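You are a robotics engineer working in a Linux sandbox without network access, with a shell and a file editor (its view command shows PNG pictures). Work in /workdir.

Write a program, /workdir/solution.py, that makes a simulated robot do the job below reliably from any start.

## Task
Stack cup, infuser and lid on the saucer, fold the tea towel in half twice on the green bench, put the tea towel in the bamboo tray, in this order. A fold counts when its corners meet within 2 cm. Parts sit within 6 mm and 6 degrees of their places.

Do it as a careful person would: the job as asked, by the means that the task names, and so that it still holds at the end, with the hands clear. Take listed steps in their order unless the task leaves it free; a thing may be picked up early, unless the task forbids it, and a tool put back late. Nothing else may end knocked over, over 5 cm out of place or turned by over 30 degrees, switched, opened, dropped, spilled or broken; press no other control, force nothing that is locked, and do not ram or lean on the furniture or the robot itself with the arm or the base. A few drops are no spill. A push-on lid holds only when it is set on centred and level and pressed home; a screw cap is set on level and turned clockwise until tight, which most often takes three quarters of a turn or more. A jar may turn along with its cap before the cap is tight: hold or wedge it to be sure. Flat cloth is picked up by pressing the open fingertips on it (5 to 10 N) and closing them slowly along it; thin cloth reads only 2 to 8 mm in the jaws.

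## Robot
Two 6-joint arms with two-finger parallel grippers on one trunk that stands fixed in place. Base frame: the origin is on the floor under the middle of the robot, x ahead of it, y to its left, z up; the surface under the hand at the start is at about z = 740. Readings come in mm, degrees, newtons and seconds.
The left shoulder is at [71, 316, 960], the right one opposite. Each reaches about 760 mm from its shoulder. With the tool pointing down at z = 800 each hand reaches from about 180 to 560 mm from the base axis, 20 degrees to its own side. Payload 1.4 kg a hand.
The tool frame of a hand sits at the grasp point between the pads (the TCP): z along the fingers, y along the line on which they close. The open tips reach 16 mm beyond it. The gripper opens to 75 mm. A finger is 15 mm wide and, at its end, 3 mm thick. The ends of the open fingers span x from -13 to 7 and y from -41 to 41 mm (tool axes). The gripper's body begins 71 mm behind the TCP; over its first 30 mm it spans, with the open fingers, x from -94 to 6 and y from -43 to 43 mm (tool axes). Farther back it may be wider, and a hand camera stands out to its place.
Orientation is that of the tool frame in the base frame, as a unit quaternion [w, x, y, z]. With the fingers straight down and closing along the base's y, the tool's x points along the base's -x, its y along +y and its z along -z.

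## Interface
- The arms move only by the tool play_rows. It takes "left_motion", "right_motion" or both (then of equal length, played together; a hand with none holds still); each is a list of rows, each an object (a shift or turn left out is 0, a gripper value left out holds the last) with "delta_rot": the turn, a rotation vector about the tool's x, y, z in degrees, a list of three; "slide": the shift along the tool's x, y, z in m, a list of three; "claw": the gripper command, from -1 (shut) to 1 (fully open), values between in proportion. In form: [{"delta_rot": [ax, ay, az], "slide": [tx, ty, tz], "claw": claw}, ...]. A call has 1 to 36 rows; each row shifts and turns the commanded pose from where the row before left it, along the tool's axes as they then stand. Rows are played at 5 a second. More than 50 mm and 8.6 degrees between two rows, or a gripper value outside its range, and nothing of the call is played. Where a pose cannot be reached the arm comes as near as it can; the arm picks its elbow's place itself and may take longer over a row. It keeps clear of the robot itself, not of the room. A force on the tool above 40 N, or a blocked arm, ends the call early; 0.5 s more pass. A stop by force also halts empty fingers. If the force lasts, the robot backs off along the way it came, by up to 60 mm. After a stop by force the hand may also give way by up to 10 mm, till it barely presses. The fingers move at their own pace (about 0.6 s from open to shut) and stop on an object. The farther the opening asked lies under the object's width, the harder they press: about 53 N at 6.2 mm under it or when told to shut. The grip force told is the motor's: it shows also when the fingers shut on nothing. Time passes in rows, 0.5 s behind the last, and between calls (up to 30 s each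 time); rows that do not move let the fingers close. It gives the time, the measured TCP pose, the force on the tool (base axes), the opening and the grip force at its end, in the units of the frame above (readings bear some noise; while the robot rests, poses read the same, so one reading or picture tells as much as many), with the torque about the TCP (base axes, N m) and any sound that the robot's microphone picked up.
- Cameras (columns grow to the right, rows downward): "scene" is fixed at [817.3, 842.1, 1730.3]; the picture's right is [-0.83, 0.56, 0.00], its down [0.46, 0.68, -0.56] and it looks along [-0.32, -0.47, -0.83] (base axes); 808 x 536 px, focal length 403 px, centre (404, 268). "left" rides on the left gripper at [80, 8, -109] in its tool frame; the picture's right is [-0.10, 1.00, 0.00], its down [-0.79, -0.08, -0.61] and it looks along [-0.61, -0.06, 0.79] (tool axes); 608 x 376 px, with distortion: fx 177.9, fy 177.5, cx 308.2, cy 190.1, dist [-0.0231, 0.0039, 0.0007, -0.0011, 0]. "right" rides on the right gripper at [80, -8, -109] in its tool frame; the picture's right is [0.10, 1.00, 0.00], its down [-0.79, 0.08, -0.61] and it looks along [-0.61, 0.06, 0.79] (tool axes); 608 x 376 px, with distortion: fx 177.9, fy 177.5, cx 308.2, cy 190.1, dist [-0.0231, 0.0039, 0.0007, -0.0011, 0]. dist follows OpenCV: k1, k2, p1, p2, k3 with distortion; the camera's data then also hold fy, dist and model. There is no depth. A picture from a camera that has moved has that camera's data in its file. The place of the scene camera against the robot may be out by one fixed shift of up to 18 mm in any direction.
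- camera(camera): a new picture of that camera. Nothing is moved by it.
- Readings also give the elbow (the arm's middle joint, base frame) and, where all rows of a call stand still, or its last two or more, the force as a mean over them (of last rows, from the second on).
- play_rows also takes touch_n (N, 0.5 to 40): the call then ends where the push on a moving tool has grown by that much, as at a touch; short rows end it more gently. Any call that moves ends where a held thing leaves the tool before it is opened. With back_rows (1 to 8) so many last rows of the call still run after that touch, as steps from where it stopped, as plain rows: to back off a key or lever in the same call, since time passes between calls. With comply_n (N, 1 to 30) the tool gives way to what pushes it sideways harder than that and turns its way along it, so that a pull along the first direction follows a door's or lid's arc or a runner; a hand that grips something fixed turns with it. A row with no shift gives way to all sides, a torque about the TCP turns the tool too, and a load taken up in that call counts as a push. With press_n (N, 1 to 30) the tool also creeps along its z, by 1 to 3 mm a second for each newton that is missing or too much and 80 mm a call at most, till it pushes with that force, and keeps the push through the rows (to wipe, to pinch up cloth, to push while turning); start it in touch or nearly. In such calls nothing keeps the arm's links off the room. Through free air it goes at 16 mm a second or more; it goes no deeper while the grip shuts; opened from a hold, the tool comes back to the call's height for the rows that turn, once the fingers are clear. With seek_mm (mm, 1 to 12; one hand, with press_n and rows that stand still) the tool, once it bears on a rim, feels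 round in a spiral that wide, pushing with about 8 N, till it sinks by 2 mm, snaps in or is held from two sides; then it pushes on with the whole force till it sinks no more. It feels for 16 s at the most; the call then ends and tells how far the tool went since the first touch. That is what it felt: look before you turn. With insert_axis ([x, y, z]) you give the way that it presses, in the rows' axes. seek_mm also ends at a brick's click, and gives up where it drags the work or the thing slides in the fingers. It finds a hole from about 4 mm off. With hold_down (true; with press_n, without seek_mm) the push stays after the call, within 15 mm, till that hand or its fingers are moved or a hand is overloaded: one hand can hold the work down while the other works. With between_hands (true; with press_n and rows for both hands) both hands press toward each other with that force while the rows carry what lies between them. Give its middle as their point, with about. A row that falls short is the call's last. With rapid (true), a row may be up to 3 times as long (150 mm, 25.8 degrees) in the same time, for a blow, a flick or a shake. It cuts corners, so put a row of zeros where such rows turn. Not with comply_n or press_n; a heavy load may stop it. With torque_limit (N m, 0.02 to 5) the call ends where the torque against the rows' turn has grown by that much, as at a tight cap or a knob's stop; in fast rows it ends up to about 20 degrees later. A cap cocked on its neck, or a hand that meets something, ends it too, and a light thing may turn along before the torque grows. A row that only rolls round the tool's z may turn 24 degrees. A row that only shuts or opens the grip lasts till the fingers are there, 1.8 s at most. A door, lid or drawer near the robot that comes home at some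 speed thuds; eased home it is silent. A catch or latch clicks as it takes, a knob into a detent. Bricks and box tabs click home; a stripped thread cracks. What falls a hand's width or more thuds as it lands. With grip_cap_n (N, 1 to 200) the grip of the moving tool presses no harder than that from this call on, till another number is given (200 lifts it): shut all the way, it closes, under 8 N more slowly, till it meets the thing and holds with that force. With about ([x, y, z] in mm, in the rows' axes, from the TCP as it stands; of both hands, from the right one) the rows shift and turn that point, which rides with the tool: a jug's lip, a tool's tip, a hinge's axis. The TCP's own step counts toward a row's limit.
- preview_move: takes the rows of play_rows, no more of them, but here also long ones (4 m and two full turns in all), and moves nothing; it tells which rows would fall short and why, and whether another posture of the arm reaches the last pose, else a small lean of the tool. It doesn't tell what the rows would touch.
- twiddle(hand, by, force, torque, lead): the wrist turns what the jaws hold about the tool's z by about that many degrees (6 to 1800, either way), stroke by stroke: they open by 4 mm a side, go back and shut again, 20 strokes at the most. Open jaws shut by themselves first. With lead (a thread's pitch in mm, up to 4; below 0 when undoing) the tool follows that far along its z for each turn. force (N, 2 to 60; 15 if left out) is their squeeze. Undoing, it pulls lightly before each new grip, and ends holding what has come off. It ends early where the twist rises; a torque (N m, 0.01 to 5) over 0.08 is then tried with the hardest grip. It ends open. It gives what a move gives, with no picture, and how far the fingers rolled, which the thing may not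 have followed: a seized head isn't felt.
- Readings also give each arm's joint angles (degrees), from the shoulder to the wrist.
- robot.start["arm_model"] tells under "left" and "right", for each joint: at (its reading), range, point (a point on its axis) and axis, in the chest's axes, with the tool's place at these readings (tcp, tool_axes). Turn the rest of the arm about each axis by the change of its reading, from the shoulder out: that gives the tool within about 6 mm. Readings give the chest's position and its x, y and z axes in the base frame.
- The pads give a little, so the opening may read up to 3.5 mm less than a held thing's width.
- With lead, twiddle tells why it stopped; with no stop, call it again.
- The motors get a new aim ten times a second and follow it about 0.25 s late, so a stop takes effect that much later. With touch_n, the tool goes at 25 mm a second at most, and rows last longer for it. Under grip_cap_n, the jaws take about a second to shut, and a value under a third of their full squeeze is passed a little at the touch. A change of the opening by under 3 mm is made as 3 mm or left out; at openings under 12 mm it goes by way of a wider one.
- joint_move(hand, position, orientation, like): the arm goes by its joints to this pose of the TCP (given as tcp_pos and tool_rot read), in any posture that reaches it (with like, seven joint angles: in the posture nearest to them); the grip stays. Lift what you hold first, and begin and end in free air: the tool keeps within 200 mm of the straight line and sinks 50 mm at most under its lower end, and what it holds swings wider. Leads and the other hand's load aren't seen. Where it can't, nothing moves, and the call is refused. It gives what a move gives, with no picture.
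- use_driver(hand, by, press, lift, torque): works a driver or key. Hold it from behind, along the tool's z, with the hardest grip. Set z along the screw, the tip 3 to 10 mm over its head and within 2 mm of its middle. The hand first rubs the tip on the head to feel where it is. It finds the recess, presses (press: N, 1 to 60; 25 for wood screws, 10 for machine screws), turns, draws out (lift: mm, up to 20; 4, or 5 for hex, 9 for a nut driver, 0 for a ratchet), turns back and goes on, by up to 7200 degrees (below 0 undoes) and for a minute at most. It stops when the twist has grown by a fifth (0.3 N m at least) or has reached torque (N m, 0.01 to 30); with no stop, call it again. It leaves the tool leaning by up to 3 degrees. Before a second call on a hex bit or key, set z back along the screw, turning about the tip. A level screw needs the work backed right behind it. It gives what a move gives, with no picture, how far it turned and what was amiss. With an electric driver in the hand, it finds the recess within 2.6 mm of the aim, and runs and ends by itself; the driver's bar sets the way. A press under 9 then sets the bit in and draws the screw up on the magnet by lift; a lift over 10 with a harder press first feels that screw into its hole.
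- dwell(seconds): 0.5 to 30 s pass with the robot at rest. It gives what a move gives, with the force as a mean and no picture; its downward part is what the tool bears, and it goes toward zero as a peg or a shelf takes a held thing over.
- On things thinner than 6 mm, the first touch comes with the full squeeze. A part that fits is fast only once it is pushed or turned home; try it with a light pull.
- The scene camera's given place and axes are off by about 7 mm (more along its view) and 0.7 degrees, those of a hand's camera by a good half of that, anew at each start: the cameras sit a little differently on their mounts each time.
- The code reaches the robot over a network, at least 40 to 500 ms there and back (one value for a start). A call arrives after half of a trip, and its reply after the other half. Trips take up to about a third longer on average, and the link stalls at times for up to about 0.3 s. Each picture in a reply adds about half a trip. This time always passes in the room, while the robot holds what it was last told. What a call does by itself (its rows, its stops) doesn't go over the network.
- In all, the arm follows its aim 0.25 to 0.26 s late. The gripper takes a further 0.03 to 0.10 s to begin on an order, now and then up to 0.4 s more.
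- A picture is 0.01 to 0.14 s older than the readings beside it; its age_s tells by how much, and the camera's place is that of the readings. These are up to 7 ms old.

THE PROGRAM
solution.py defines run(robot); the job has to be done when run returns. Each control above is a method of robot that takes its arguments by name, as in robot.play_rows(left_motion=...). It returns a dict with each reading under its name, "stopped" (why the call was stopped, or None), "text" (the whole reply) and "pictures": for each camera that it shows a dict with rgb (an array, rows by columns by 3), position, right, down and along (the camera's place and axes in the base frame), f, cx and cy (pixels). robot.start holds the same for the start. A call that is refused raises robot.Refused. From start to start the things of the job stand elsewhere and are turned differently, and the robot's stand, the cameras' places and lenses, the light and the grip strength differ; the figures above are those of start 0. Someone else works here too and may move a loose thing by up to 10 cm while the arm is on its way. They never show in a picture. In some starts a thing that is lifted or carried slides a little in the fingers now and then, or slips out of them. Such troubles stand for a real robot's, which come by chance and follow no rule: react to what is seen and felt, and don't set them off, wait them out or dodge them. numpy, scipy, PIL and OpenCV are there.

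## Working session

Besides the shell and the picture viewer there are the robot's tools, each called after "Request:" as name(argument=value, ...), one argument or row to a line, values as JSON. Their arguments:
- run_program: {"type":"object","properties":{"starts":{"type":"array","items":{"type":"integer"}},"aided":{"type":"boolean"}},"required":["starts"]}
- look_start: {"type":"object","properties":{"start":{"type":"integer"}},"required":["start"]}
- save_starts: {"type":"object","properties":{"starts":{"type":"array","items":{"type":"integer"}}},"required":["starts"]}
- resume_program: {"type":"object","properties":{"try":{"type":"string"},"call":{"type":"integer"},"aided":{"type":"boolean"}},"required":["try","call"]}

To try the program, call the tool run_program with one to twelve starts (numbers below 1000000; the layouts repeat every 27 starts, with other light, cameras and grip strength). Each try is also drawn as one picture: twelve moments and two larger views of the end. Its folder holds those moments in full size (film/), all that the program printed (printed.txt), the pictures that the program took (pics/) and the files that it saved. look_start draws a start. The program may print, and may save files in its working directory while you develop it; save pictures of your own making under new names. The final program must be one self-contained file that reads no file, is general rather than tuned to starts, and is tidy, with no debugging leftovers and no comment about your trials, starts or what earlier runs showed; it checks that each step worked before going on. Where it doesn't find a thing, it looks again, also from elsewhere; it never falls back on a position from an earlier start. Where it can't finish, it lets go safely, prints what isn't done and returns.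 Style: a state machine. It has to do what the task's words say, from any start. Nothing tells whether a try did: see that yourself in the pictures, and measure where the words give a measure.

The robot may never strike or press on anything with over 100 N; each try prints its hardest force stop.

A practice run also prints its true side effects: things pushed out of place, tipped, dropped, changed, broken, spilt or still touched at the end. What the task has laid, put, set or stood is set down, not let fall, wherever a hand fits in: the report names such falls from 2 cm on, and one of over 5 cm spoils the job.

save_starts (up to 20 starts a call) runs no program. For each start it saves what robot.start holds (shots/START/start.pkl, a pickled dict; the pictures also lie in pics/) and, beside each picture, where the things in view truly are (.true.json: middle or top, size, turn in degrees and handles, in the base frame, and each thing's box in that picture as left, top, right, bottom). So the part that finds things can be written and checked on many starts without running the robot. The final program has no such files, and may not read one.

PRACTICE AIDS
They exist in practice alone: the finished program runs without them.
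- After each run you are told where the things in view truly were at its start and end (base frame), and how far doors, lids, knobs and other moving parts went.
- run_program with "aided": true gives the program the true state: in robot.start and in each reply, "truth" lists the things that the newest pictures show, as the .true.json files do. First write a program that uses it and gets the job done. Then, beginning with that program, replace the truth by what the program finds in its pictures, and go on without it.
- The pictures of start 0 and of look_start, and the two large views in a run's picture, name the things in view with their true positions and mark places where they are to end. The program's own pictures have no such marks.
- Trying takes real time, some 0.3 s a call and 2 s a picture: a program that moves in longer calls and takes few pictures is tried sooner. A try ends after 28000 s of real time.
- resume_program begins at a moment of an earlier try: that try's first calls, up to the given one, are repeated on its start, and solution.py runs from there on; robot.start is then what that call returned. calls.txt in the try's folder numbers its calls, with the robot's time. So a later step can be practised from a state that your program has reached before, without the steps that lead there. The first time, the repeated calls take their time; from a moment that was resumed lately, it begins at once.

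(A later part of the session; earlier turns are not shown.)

View /tmp/a.png

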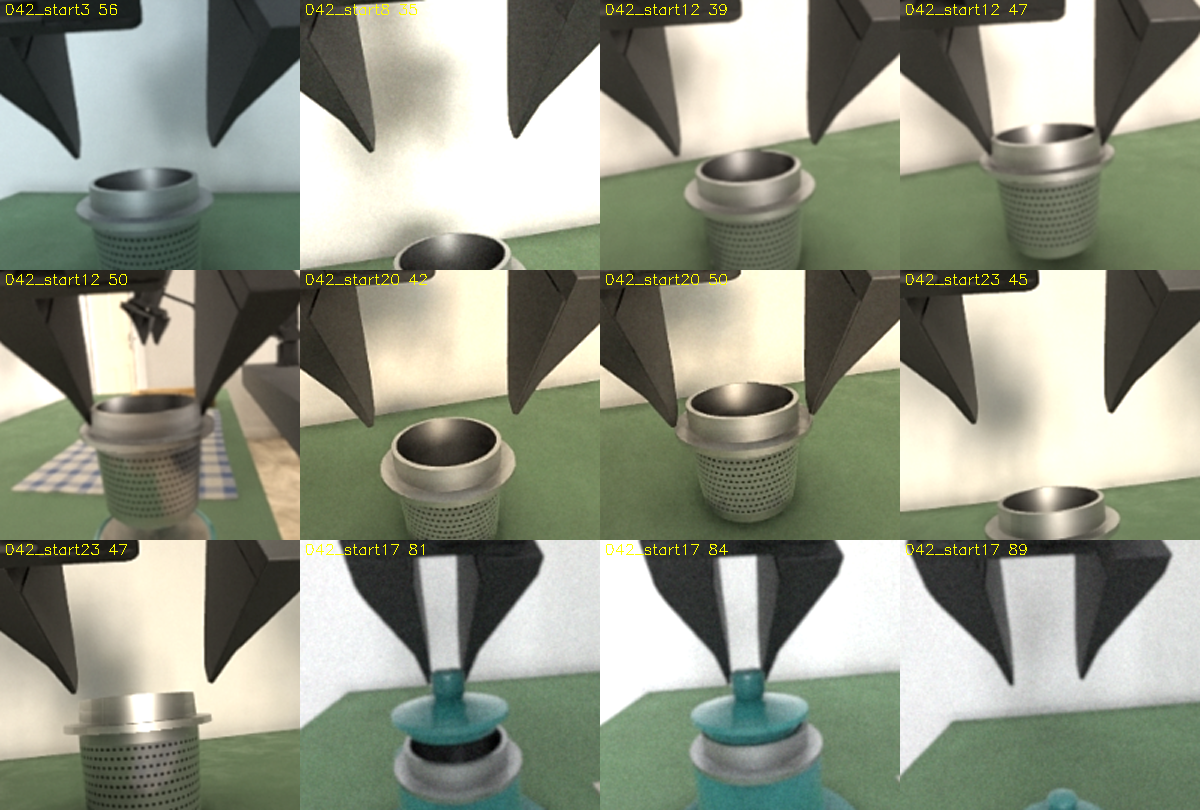

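```bash
cd /workdir; wc -l src/*.py dev/*.py; ls runs | tail -20
```

```text
   207 src/a_geometry.py
   362 src/b_pictures.py
   128 src/c_parts.py
   190 src/e_body.py
   270 src/f_stack.py
     9 dev/build.py
  1159 dev/core.py
    36 dev/fit2.py
    32 dev/fit3.py
    37 dev/fitk.py
    56 dev/gt.py
    13 dev/gt3.py
    17 dev/hooks.py
    72 dev/lib0.py
    26 dev/rec.py
    44 dev/tutil.py
   116 dev/xp.py
   204 dev/xq.py
  2978 total
032_start10
033_start10
034_start10
035_start10
036_start10
037_start10
038_start10
039_start22
040_start10
040_start2
041_start10
041_start2
042_start1
042_start12
042_start17
042_start20
042_start23
042_start26
042_start3
042_start8
```

```bash
cd /workdir; cat src/a_geometry.py src/b_pictures.py
```

```text
"""Stack a tea set on its saucer, fold a tea towel twice and lay it in the tray.

All lengths are in mm and all angles in degrees. The arms' readings are off by some degrees,
so every picture also refines a model of those errors against the edges of the bench, and all
planning is done in the corrected frame.
"""
from collections import namedtuple

import cv2
import numpy as np
from scipy.ndimage import gaussian_filter1d, map_coordinates, uniform_filter1d
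from scipy.spatial.transform import Rotation

HANDS = ("left", "right")
UP = np.array([0.0, 0.0, 1.0])
BENCH_Z = 740.0
BENCH_HALF = np.array([350.0, 600.0])


# ---------------------------------------------------------------------------- geometry

def rot_x(angle):
    c, s = np.cos(np.radians(angle)), np.sin(np.radians(angle))
    return np.array([[1, 0, 0], [0, c, -s], [0, s, c]])


def rot_y(angle):
    c, s = np.cos(np.radians(angle)), np.sin(np.radians(angle))
    return np.array([[c, 0, s], [0, 1, 0], [-s, 0, c]])


def rot_z(angle):
    c, s = np.cos(np.radians(angle)), np.sin(np.radians(angle))
    return np.array([[c, -s, 0], [s, c, 0], [0, 0, 1]])


def turn(vector):
    """Rotation matrix of a rotation vector."""
    return cv2.Rodrigues(np.radians(np.asarray(vector, float)))[0]


def turn_of(matrix):
    """Rotation vector of a rotation matrix."""
    return Rotation.from_matrix(matrix).as_rotvec(degrees=True)


def norm(vector):
    return np.linalg.norm(vector, axis=-1)


def unit(vector):
    vector = np.asarray(vector, float)
    return vector / (norm(vector)[..., None] + 1e-12)


def heading(vector):
    return np.degrees(np.arctan2(vector[1], vector[0]))


def towards(angle):
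    return rot_z(angle)[:, 0]


def wrap(angle):
    return (angle + 180) % 360 - 180


def at(point, height):
    """The point that lies a given height over the bench at this place."""
    return np.array([point[0], point[1], BENCH_Z + height])


def pointing_down(yaw=0.0, tilt=0.0, lean=0.0):
    """Tool axes with the fingers down, swung forward by tilt and sideways by lean."""
    return rot_z(yaw) @ rot_y(180 - tilt) @ rot_x(lean)


class Pose(namedtuple("Pose", "p R")):
    def __matmul__(self, other):
        return Pose(self.p + self.R @ other.p, self.R @ other.R)

    def inverse(self):
        return Pose(-self.R.T @ self.p, self.R.T)

    def apply(self, points):
        return np.asarray(points, float) @ self.R.T + self.p

    def shifted(self, shift):
        return Pose(self.p + shift, self.R)

    def nudged(self, twist):
        return Pose(self.p + twist[:3], turn(twist[3:6]) @ self.R)

    def twist_to(self, other):
        return np.r_[other.p - self.p, turn_of(other.R @ self.R.T)]


def jacobian(function, x, step=1e-3):
    value = function(x)
    columns = [(function(x + step * e) - value) / step for e in np.eye(len(x))]
    return value, np.array(columns).T


def robust_fit(residuals, start, mean, prior, scale, rounds=4):
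    """Minimise Cauchy-weighted residuals under a Gaussian prior (given as information).

    Returns the optimum and the information that the residuals add there."""
    x = np.array(start, float)
    r, J = jacobian(residuals, x)
    for _ in range(rounds):
        weight = 1 / (1 + (r / scale) ** 2) / max(1.0, scale)
        information = J.T @ (J * weight[:, None])
        x = x - np.linalg.solve(information + prior, J.T @ (weight * r) + prior @ (x - mean))
        r = residuals(x)
    return x, information


# ---------------------------------------------------------------------------- the arms

SIDE = {"left": 1.0, "right": -1.0}
SHOULDER = {hand: np.array([60.0, 300.0 * side, 960.0]) for hand, side in SIDE.items()}
UPPER_ARM, FOREARM, WRIST = 264.0, np.array([-60.0, 0.0, 245.0]), 74.0
TOOL = np.array([44.0, 0.0, 166.3])
JOINT_LOW = np.array([-148.0, -88.0, 2.0, -88.0, 2.0, -118.0])
JOINT_HIGH = np.array([173.0, 118.0, 175.0, 88.0, 178.0, 118.0])
TIP = 16.0
FULL_OPENING = 75.0
CAMERA_MOUNT = {
    hand: Pose(np.array([80.0, 7.9 * side, -109.5]),
               rot_z(-90 + 5.6 * side) @ rot_x(37.76) @ rot_z(179.9))
    for hand, side in SIDE.items()}
FINGER_BALLS = np.array([[-2, 2, 8, 8], [-9, 4, -12, 15], [-18, 10, -36, 22], [-26, 12, -55, 26]])
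HAND_BALLS = np.array([[88, 0, -119, 20], [52, 0, -119, 12], [18, 0, -119, 14], [-44, 0, -122, 36],
                       [-20, 18, -84, 30], [-20, -18, -84, 30], [-68, 18, -84, 30],
                       [-68, -18, -84, 30]])
TOOL_BALLS = 2 * len(FINGER_BALLS) + len(HAND_BALLS)


def forward(hand, q):
    """The tool's pose and a point and axis for each joint."""
    sign = -SIDE[hand]
    R = rot_z(sign * q[0])
    p = SHOULDER[hand]
    points, axes = [p], [sign * UP]
    for link, angle in (([20.0, 0, 0], q[1]), ([0, 0, UPPER_ARM], q[2]), (FOREARM, q[3])):
        p, R = p + R @ link, R @ rot_y(angle)
        points.append(p)
        axes.append(R[:, 1])
    p = p + WRIST * R[:, 2]
    R = R @ rot_x(sign * (q[4] - 90))
    points += [p, p]
    axes += [sign * R[:, 0], sign * R[:, 2]]
    R = R @ rot_z(sign * q[5])
    return Pose(p + R @ TOOL, R), np.array(points), np.array(axes)


def inverse(hand, pose):
    """Joint angles for a tool pose, and by how far the pose lies beyond the arm's length."""
    sign = -SIDE[hand]
    wrist = pose.p - pose.R @ TOOL - SHOULDER[hand]
    azimuth = heading(wrist)
    A = rot_z(-azimuth) @ pose.R
    swing = np.degrees(np.arcsin(np.clip(-A[1, 2], -1, 1)))
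    pitch = np.degrees(np.arctan2(A[0, 2], A[2, 2])) % 360
    roll = heading(((rot_y(pitch) @ rot_x(swing)).T @ A)[:, 0])
    out = norm(wrist[:2]) - 20 - WRIST * np.sin(np.radians(pitch))
    rise = wrist[2] - WRIST * np.cos(np.radians(pitch))
    fore, span = norm(FOREARM), np.hypot(out, rise)
    cosine = (span ** 2 - UPPER_ARM ** 2 - fore ** 2) / (2 * UPPER_ARM * fore)
    bend = np.arccos(np.clip(cosine, -1, 1))
    shoulder = np.degrees(np.arctan2(out, rise)
                          - np.arctan2(fore * np.sin(bend), UPPER_ARM + fore * np.cos(bend)))
    elbow = np.degrees(bend + np.arctan2(-FOREARM[0], FOREARM[2]))
    q = [sign * azimuth, shoulder, elbow, pitch - shoulder - elbow, 90 + sign * swing, sign * roll]
    return np.array(q), span - UPPER_ARM - fore


def in_reach(hand, pose, spare=12.0):
    """Whether the arm can take this pose with some length, and a few degrees, to spare."""
    q, beyond = inverse(hand, pose)
    return beyond < -spare and (q > JOINT_LOW + 6).all() and (q < JOINT_HIGH - 6).all()


def bearing(hand, point):
    return heading(point[:2] - SHOULDER[hand][:2])


def balls(hand, pose, opening):
    """Balls (x, y, z, radius) that cover the fingers, the hand and the arm, in this order."""
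    _, points, axes = forward(hand, inverse(hand, pose)[0])
    finger = FINGER_BALLS + [0, opening / 2, 0, 0]
    local = np.vstack([finger, finger * [1, -1, 1, 1], HAND_BALLS])
    steps = np.linspace(0, 1, 5)[:, None]
    arm = np.vstack([points[4] + 70 * SIDE[hand] * axes[4], points[4],
                     points[3] + steps * (points[2] - points[3]),
                     points[2] + steps * (points[1] - points[2])])
    radii = np.r_[local[:, 3], 38, 40, 45, 45, 50, 60, 60, 60, 45, 42, 42, 45]
    return np.c_[np.vstack([pose.apply(local[:, :3]), arm]), radii]


def gravity_torques(hand, q):
    """What the links' weight asks of the four middle joints, in N m."""
    tool, points, axes = forward(hand, q)
    centres = np.array([*((points[1:4] + points[2:5]) / 2), points[4] + 54 * tool.R[:, 2]])
    weights = 9.81e-3 * np.array([1.24, 0.85, 0.46, 1.1])
    arms = np.array([weights[j:] @ (centres[j:] - points[j + 1]) for j in range(4)])
    return arms[:, 0] * axes[1:5, 1] - arms[:, 1] * axes[1:5, 0]


# ---------------------------------------------------------------------------- pictures

BEAM = np.array([[x, y, z] for x in (-100, 165) for y in (-440, 440) for z in (810, 872)], float)
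FINGER_OUTER = np.array([[5.5, 4.6, 12.9], [5.5, 8.3, -9.1], [5.5, 21.7, -41.1]])
FINGER_INNER = np.array([[-12.5, 0.0, 8.9], [-36.5, 0.0, -31.1]])
FINGER_HULL = np.array([[6, 0, 16], [6, 4, 16], [-9, 0, 16], [6, 0, -64], [6, 30, -60],
                        [-58, 0, -64], [-58, 30, -64]], float)
HAND_IN_PICTURE = np.array([[225, 376], [190, 325], [180, 275], [240, 254], [380, 254],
                            [440, 275], [430, 325], [395, 376]], np.int32)
CIRCLE = np.array([towards(angle) for angle in range(0, 360, 5)])


def ramp(values, low, high):
    return np.clip((values - low) / (high - low), 0, 1)


def sample(image, pixels, outside=0.0):
    """Bilinear values of a float image at an array of pixel positions."""
    flat = pixels.reshape(-1, pixels.shape[-2], 2).astype(np.float32)
    values = cv2.remap(image, flat, None, cv2.INTER_LINEAR, borderValue=(outside,) * 3)
    return values.reshape(pixels.shape[:-1] + image.shape[2:])


def greenest(chroma):
    """The greenest of the colours that fill a good part of a picture."""
    counts, cool, dull = np.histogram2d(*chroma.T, bins=80, range=[(-0.6, 1.0)] * 2)
    counts = cv2.boxFilter(counts, -1, (5, 5), normalize=False)
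    peaks = (counts == cv2.dilate(counts, np.ones((7, 7)))) & (counts > 0.04 * len(chroma))
    rows, columns = np.nonzero(peaks | (counts == counts.max()))
    best = np.argmax(cool[rows] + dull[columns])
    return np.array([cool[rows[best]], dull[columns[best]]]) + 0.01


class Picture:
    """A picture with its lens, its camera's pose and maps of the colours that matter."""

    def __init__(self, data, pose, bench_chroma=None):
        self.pose = pose
        self.focal = np.array([data["f"], data.get("fy", data["f"])])
        self.centre = np.array([data["cx"], data["cy"]]) - 0.5
        self.dist = np.array(data.get("dist", np.zeros(5)), float)
        self.rgb = np.asarray(data["rgb"], np.float32)
        self.clear = np.ones(self.rgb.shape[:2], np.float32)
        level = np.log(cv2.GaussianBlur(self.rgb, (0, 0), 0.7) + 4)
        chroma = level[..., 1:2] - level[..., ::2]
        some, light = chroma[::3, ::3].reshape(-1, 2), level[::3, ::3].mean(-1).ravel()
        self.bench_chroma = greenest(some) if bench_chroma is None else bench_chroma
        self.bench_light = np.median(light)
        for radius in (0.09, 0.06):
            near = norm(some - self.bench_chroma) < radius
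            if near.sum() > 300:
                self.bench_chroma = np.median(some[near], axis=0)
                self.bench_light = np.median(light[near])
        cool, dull = np.moveaxis(chroma - self.bench_chroma.astype(np.float32), -1, 0)
        self.light = level.mean(-1) - np.float32(self.bench_light)
        self.green = ramp(np.hypot(cool, dull), 0.17, 0.09)
        self.teal = ramp(cool, -0.06, 0.06) * ramp(dull, -0.07, -0.14) * ramp(dull, -0.40, -0.32)
        self.grey = ramp(np.hypot(cool + 0.2, dull + 0.2), 0.19, 0.11)
        self.warm = ramp(cool, -0.06, -0.14)
        self.blue = ramp(dull, -0.29, -0.37)
        self.wood = ramp(cool, -0.15, -0.25) * ramp(dull, 0.0, 0.1)

    def project(self, points, pose=None):
        """Pixels of points; those out of the lens's field come far outside the picture."""
        pose = self.pose if pose is None else pose
        local = (np.asarray(points, float) - pose.p) @ pose.R
        depth = np.maximum(local[..., 2], 1e-3)
        x, y = local[..., 0] / depth, local[..., 1] / depth
        r2 = np.minimum(x * x + y * y, 9.0)
        k1, k2, p1, p2, k3 = self.dist
        gain = 1 + r2 * (k1 + r2 * (k2 + r2 * k3))
        x, y = np.clip(x, -9, 9), np.clip(y, -9, 9)
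        bent = np.stack([x * gain + 2 * p1 * x * y + p2 * (r2 + 2 * x * x),
                         y * gain + 2 * p2 * x * y + p1 * (r2 + 2 * y * y)], -1)
        return bent * self.focal + self.centre

    def rays(self, pixels):
        """Unit directions of pixels, in the camera's axes."""
        bent = (np.asarray(pixels, float) - self.centre) / self.focal
        flat = cv2.undistortPoints(bent[:, None], np.eye(3), self.dist)[:, 0]
        return unit(np.c_[flat, np.ones(len(flat))])

    def bench_border(self):
        """Rays of the pixels at which the outline of all that is green ends in plain view."""
        green = (cv2.GaussianBlur(self.green * self.clear, (0, 0), 1.0) > 0.5).astype(np.uint8)
        count, labels, stats, _ = cv2.connectedComponentsWithStats(green)
        large = stats[:, cv2.CC_STAT_AREA] > 0.04 * green.sum()
        large[0] = False
        contours = cv2.findContours(large[labels].astype(np.uint8), cv2.RETR_EXTERNAL,
                                    cv2.CHAIN_APPROX_NONE)[0]
        if not contours:
            return np.zeros((0, 3))
        pixels = np.vstack(contours)[::3, 0]
        rays = self.rays(pixels)
        flat = (rays[:, :2] / rays[:, 2:] * self.focal).astype(np.float32)
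        hull = cv2.convexHull(flat)
        outermost = np.array([cv2.pointPolygonTest(hull, p, True) < 3 for p in flat.tolist()])
        inner = cv2.erode(self.clear, np.ones((7, 7)), borderValue=0)
        return rays[outermost & (inner[pixels[:, 1], pixels[:, 0]] > 0)]

    def sees(self, points):
        return sample(self.clear, self.project(points))

    def hide(self, points, margin=0, pose=None):
        """Leave out what lies behind the convex hull of these points."""
        hull = cv2.convexHull(np.round(self.project(points, pose)).astype(np.int32))
        cv2.fillConvexPoly(self.clear, hull, 0.0)
        if margin:
            cv2.polylines(self.clear, [hull], True, 0.0, 2 * margin)

    def hide_balls(self, some):
        for *centre, radius in some:
            ray = centre - self.pose.p
            if ray @ self.pose.R[:, 2] > max(0.3 * norm(ray), radius):
                across = unit(np.cross(ray, self.pose.R[:, 1]))
                plane = np.array([across, np.cross(unit(ray), across)])
                self.hide(centre + (radius + 6) * CIRCLE[::6, :2] @ plane)

    def hide_beam(self):
        steps = np.linspace(0, 1, 12)[:, None, None]
        points = (BEAM[:, None, None] * steps + BEAM * (1 - steps)).reshape(-1, 3)
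        local = self.pose.inverse().apply(points)
        ahead = points[local[:, 2] > 0.35 * norm(local)]
        if len(ahead) > 2:
            self.hide(ahead, 5)

    def hide_hand(self, mount, opening):
        cv2.fillPoly(self.clear, [HAND_IN_PICTURE], 0.0)
        for side in (1, -1):
            self.hide((FINGER_HULL + [0, opening / 2, 0]) * [1, side, 1], 2, mount)

    def edges(self, points, beside, inside, outside, reach, pose=None, outermost=False,
              width=2.5, masked=True):
        """Look across a predicted outline for steps from one kind of pixel to another.

        beside holds two points for each outline point: one along the outline, one outside it.
        Returns which points found their step, the steps' pixels and the outline's normals."""
        pixels = self.project(points, pose)
        along = unit(self.project(beside[0], pose) - pixels)
        normal = along[:, ::-1] * [1, -1]
        normal *= np.sign(((self.project(beside[1], pose) - pixels) * normal).sum(1))[:, None]
        gap = int(2 * width) + 1
        offsets = np.arange(-2 * int(reach) - gap - 4, 2 * int(reach) + gap + 5) / 2
        lines = pixels[:, None] + offsets[None, :, None] * normal[:, None]
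        band = lambda image: sum(sample(image, lines + k * along[:, None]) for k in (-1, 0, 1)) / 3
        clear = band(self.clear if masked else np.ones_like(self.clear)) > 0.99
        clear = uniform_filter1d(clear.astype(float), 2 * gap + 1, axis=1) > 0.99
        before = np.roll(uniform_filter1d(band(inside), gap - 2, axis=1), gap // 2 + 1, axis=1)
        after = np.roll(uniform_filter1d(band(outside), gap - 2, axis=1), -gap // 2, axis=1)
        slope = norm(gaussian_filter1d(band(self.rgb), 1.4, axis=1, order=1))
        peak = (slope >= np.roll(slope, 1, axis=1)) & (slope > np.roll(slope, -1, axis=1))
        valid = peak & clear & (before > 0.5) & (after > 0.5) & (slope > 1.0)
        valid &= abs(offsets) <= reach
        score = valid * before * after * np.sqrt(slope)
        score *= np.exp(offsets / 6 if outermost else -0.5 * (offsets / reach) ** 2)
        rows = np.flatnonzero(valid.any(1))
        best = score[rows].argmax(1)
        a, b, c = (slope[rows, best + k] for k in (-1, 0, 1))
        found = offsets[best] + 0.25 * (a - c) / (a - 2 * b + c - 1e-9)
        return rows, pixels[rows] + found[:, None] * normal[rows], normal[rows]


def outline(corners, spacing, margin=0.0):
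    """Points along a level polygon, with a point along and a point outside for each."""
    points, along, out = [], [], []
    for a, b in zip(corners, np.roll(corners, -1, axis=0)):
        steps = np.arange(margin + spacing / 2, norm(b - a) - margin, spacing)
        way = unit(b - a)
        across = np.cross(way, UP)
        across *= np.sign(across @ (a - np.mean(corners, axis=0)))
        points.append(a + steps[:, None] * way)
        along.append(points[-1] + way)
        out.append(points[-1] + across)
    return np.vstack(points), np.array([np.vstack(along), np.vstack(out)])


def rectangle(half, height=0.0):
    return np.array([[sx * half[0], sy * half[1], height]
                     for sx, sy in ((-1, -1), (1, -1), (1, 1), (-1, 1))], float)


def level_pose(x, y, yaw):
    return Pose(np.array([x, y, BENCH_Z]), rot_z(yaw))


class Plan:
    """A regular grid over the bench, on which pictures are laid as if seen from above."""

    def __init__(self, middle, half, cell):
        self.cell = cell
        self.xs = middle[0] + np.arange(-half[0], half[0] + cell, cell)
        self.ys = middle[1] + np.arange(-half[1], half[1] + cell, cell)
        self.xy = np.stack(np.meshgrid(self.xs, self.ys, indexing="ij"), -1)

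    def pixels(self, picture, height):
        level = np.full(self.xy.shape[:2] + (1,), BENCH_Z + height)
        return picture.project(np.concatenate([self.xy, level], -1))

    def place(self, row, column):
        return np.stack([self.xs[0] + self.cell * row, self.ys[0] + self.cell * column], -1)

    def best(self, score):
        index = np.unravel_index(np.argmax(score), score.shape)
        return self.xy[index].copy(), float(score[index])

    def ring_mean(self, values, inner, outer):
        steps = np.arange(-int(outer / self.cell), int(outer / self.cell) + 1) * self.cell
        radius = np.hypot(*np.meshgrid(steps, steps))
        kernel = ((radius >= inner) & (radius <= outer)).astype(np.float32)
        return cv2.filter2D(values, -1, kernel / kernel.sum(), borderType=cv2.BORDER_CONSTANT)

    def box_sum(self, values, half):
        size = tuple(2 * int(round(h / self.cell)) + 1 for h in half[::-1])
        return cv2.boxFilter(values, -1, size, normalize=False, borderType=cv2.BORDER_CONSTANT)


# ---------------------------------------------------------------------------- calibration

class Calibration:
    """A Kalman filter over the errors of both arms, of the cameras, and the bench's place.

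    For each arm: joint offsets (6), joint give per N m (4), base shift (3), base tilt (2),
    camera shift (3) and camera turn (3). Then the scene camera's twist and the bench."""

    PART = {"left": np.arange(21), "right": np.arange(21, 42), "scene": np.arange(42, 48)}
    BENCH = np.arange(48, 51)
    ARM_MEAN = np.r_[np.zeros(6), 0.05, 0.02, 0.35, 0.55, np.zeros(4), -0.6, np.zeros(6)]
    ARM_SPREAD = np.r_[0.7, 0.8, 0.8, 3, 2, 2, 0.03, 0.08, 0.15, 0.3, 12, 8, 5, 0.15, 0.2,
                       2.5, 2.5, 2.5, 0.3, 0.3, 0.3]
    ARM_DRIFT = np.r_[[0.02] * 6, np.zeros(4), [0.15] * 3, np.zeros(8)]
    POSE_NOISE = np.r_[[0.6] * 3, [0.07] * 3, [0.5, 0.5, 0.01]]

    def __init__(self, bench):
        self.x = np.r_[self.ARM_MEAN, self.ARM_MEAN, np.zeros(6), bench, 0.0]
        spread = np.r_[self.ARM_SPREAD, self.ARM_SPREAD, [11] * 3, [0.5] * 3, 30, 30, 1.0]
        self.P = np.diag(spread ** 2)
        for shared, sigma in (([13, 34], 0.3), ([14, 35], 0.6)):
            self.P[np.ix_(shared, shared)] += sigma ** 2

    @property
    def bench(self):
        return level_pose(*self.x[self.BENCH])

    def error(self, hand, q, part=None, torques=None):
        """The rigid motion that takes the tool from where it is read to where it is."""
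        part = self.x[self.PART[hand]] if part is None else part
        torques = gravity_torques(hand, q) if torques is None else torques
        bent = q + part[:6] + np.r_[0, part[6:10] * torques, 0]
        tilt = turn([part[13], part[14], 0])
        base = Pose(SHOULDER[hand] - tilt @ SHOULDER[hand] + part[10:13], tilt)
        return base @ forward(hand, bent)[0] @ forward(hand, q)[0].inverse()

    def true_pose(self, hand, read):
        return self.error(hand, inverse(hand, read)[0]) @ read

    def read_pose(self, hand, true):
        read = true
        for _ in range(3):
            read = self.error(hand, inverse(hand, read)[0]).inverse() @ true
        return read

    def mount(self, hand, part=None):
        part = self.x[self.PART[hand]] if part is None else part
        return CAMERA_MOUNT[hand].nudged(part[15:21])

    def knows_mount(self, hand):
        index = self.PART[hand][15:18]
        return self.P[index, index].sum() < 0.5

    def camera(self, name, read):
        """The camera's true pose as a function of its share of the state."""
        if name == "scene":
            return read.nudged
        q = inverse(name, read)[0]
        torques = gravity_torques(name, q)
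        return lambda part: self.error(name, q, part, torques) @ read @ self.mount(name, part)

    def absorb(self, index, H, spread, local, information):
        """Take in the optimum of a fit over local quantities H x with the given prior spread."""
        gain = self.P[:, index] @ H.T @ np.linalg.inv(spread)
        after = np.linalg.inv(np.linalg.inv(spread) + information)
        self.x = self.x + gain @ local
        self.P = self.P - gain @ (spread - after) @ gain.T

    def fit_bench(self, name, read, picture):
        """Refine the state so that the bench's edges lie where the picture shows them."""
        share, camera = self.PART[name], self.camera(name, read)
        if name != "scene":
            self.P[share, share] += self.ARM_DRIFT ** 2
        pose, bench = camera(self.x[share]), self.x[self.BENCH]
        index = np.r_[share, self.BENCH]
        H = np.zeros((9, len(index)))
        H[:6, :-3] = jacobian(lambda part: pose.twist_to(camera(part)), self.x[share])[1]
        H[6:, -3:] = np.eye(3)
        spread = H @ self.P[np.ix_(index, index)] @ H.T + np.diag(self.POSE_NOISE ** 2)
        rim, beside = outline(rectangle(BENCH_HALF), 12.0, 10.0)
        local = np.zeros(9)
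        if np.sqrt(np.trace(spread[3:6, 3:6])) > 0.5:
            rays = picture.bench_border()

            def beyond(y):
                view = pose.nudged(y)
                corners = view.inverse().apply(
                    level_pose(*(bench + y[6:])).apply(rectangle(BENCH_HALF)))
                planes = unit(np.cross(corners, np.roll(corners, -1, axis=0)))
                return (rays @ planes.T).max(1) * picture.focal[0]

            for scale in (20, 10, 5, 2, 1):
                local = robust_fit(beyond, local, 0, np.linalg.inv(spread), scale)[0]
        for reach, scale in ((8, 1.2), (3, 0.6)):
            frame = level_pose(*(bench + local[6:]))
            rows, pixels, normal = picture.edges(
                frame.apply(rim), frame.apply(beside), picture.green, 1 - picture.green, reach,
                pose.nudged(local), outermost=reach > 4)
            if len(rows) < 20:
                picture.pose = pose
                return

            def residuals(y):
                points = level_pose(*(bench + y[6:])).apply(rim[rows])
                return ((picture.project(points, pose.nudged(y)) - pixels) * normal).sum(1)

            local, information = robust_fit(residuals, local, 0, np.linalg.inv(spread), scale, 6)
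        if np.mean(abs(residuals(local)) < 1.2) > 0.6:
            self.absorb(index, H, spread, local, information)
        picture.pose = camera(self.x[share])

    def fit_fingers(self, hand, picture, opening):
        """Refine the camera's mount so that the empty fingers lie where the picture shows them."""
        points, beside = [], []
        for line, out in ((FINGER_OUTER, [0, 1, 0]), (FINGER_INNER, [-1, 0, 0])):
            for a, b in zip(line, line[1:]):
                steps = a + np.linspace(0.1, 0.9, 9)[:, None] * (b - a) + [0, opening / 2, 0]
                for mirror in ([1, 1, 1], [1, -1, 1]):
                    points.append(steps * mirror)
                    beside.append([(steps + unit(b - a)) * mirror, (steps + out) * mirror])
        points, beside = np.vstack(points), np.concatenate(beside, axis=1)
        index = self.PART[hand][15:21]
        spread = self.P[np.ix_(index, index)] + np.diag([0.4] * 3 + [0.02] * 3) ** 2
        mount, local = self.mount(hand), np.zeros(6)
        dark = ramp(picture.light, 0.0, -0.25) * (1 - picture.green) * (1 - picture.blue)
        for reach, scale in ((8, 2), (4, 1), (2, 0.5)):
            rows, pixels, normal = picture.edges(points, beside, dark, 1 - dark, reach,
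                                                 mount.nudged(local), masked=False)
            if len(rows) < 25:
                return

            def residuals(y):
                return ((picture.project(points[rows], mount.nudged(y)) - pixels) * normal).sum(1)

            local, information = robust_fit(residuals, local, 0, np.linalg.inv(spread), scale)
        self.absorb(index, np.eye(6), spread, local, information / 3)


def find_bench(picture):
    """The middle of the bench, roughly, from a picture that shows most of it."""
    plan = Plan((500, 0), (900, 1300), 8.0)
    pixels = plan.pixels(picture, 0)
    green = sample(picture.green, pixels)
    return plan.best(plan.box_sum(green - 0.25 * sample(picture.clear, pixels), BENCH_HALF))[0]
```

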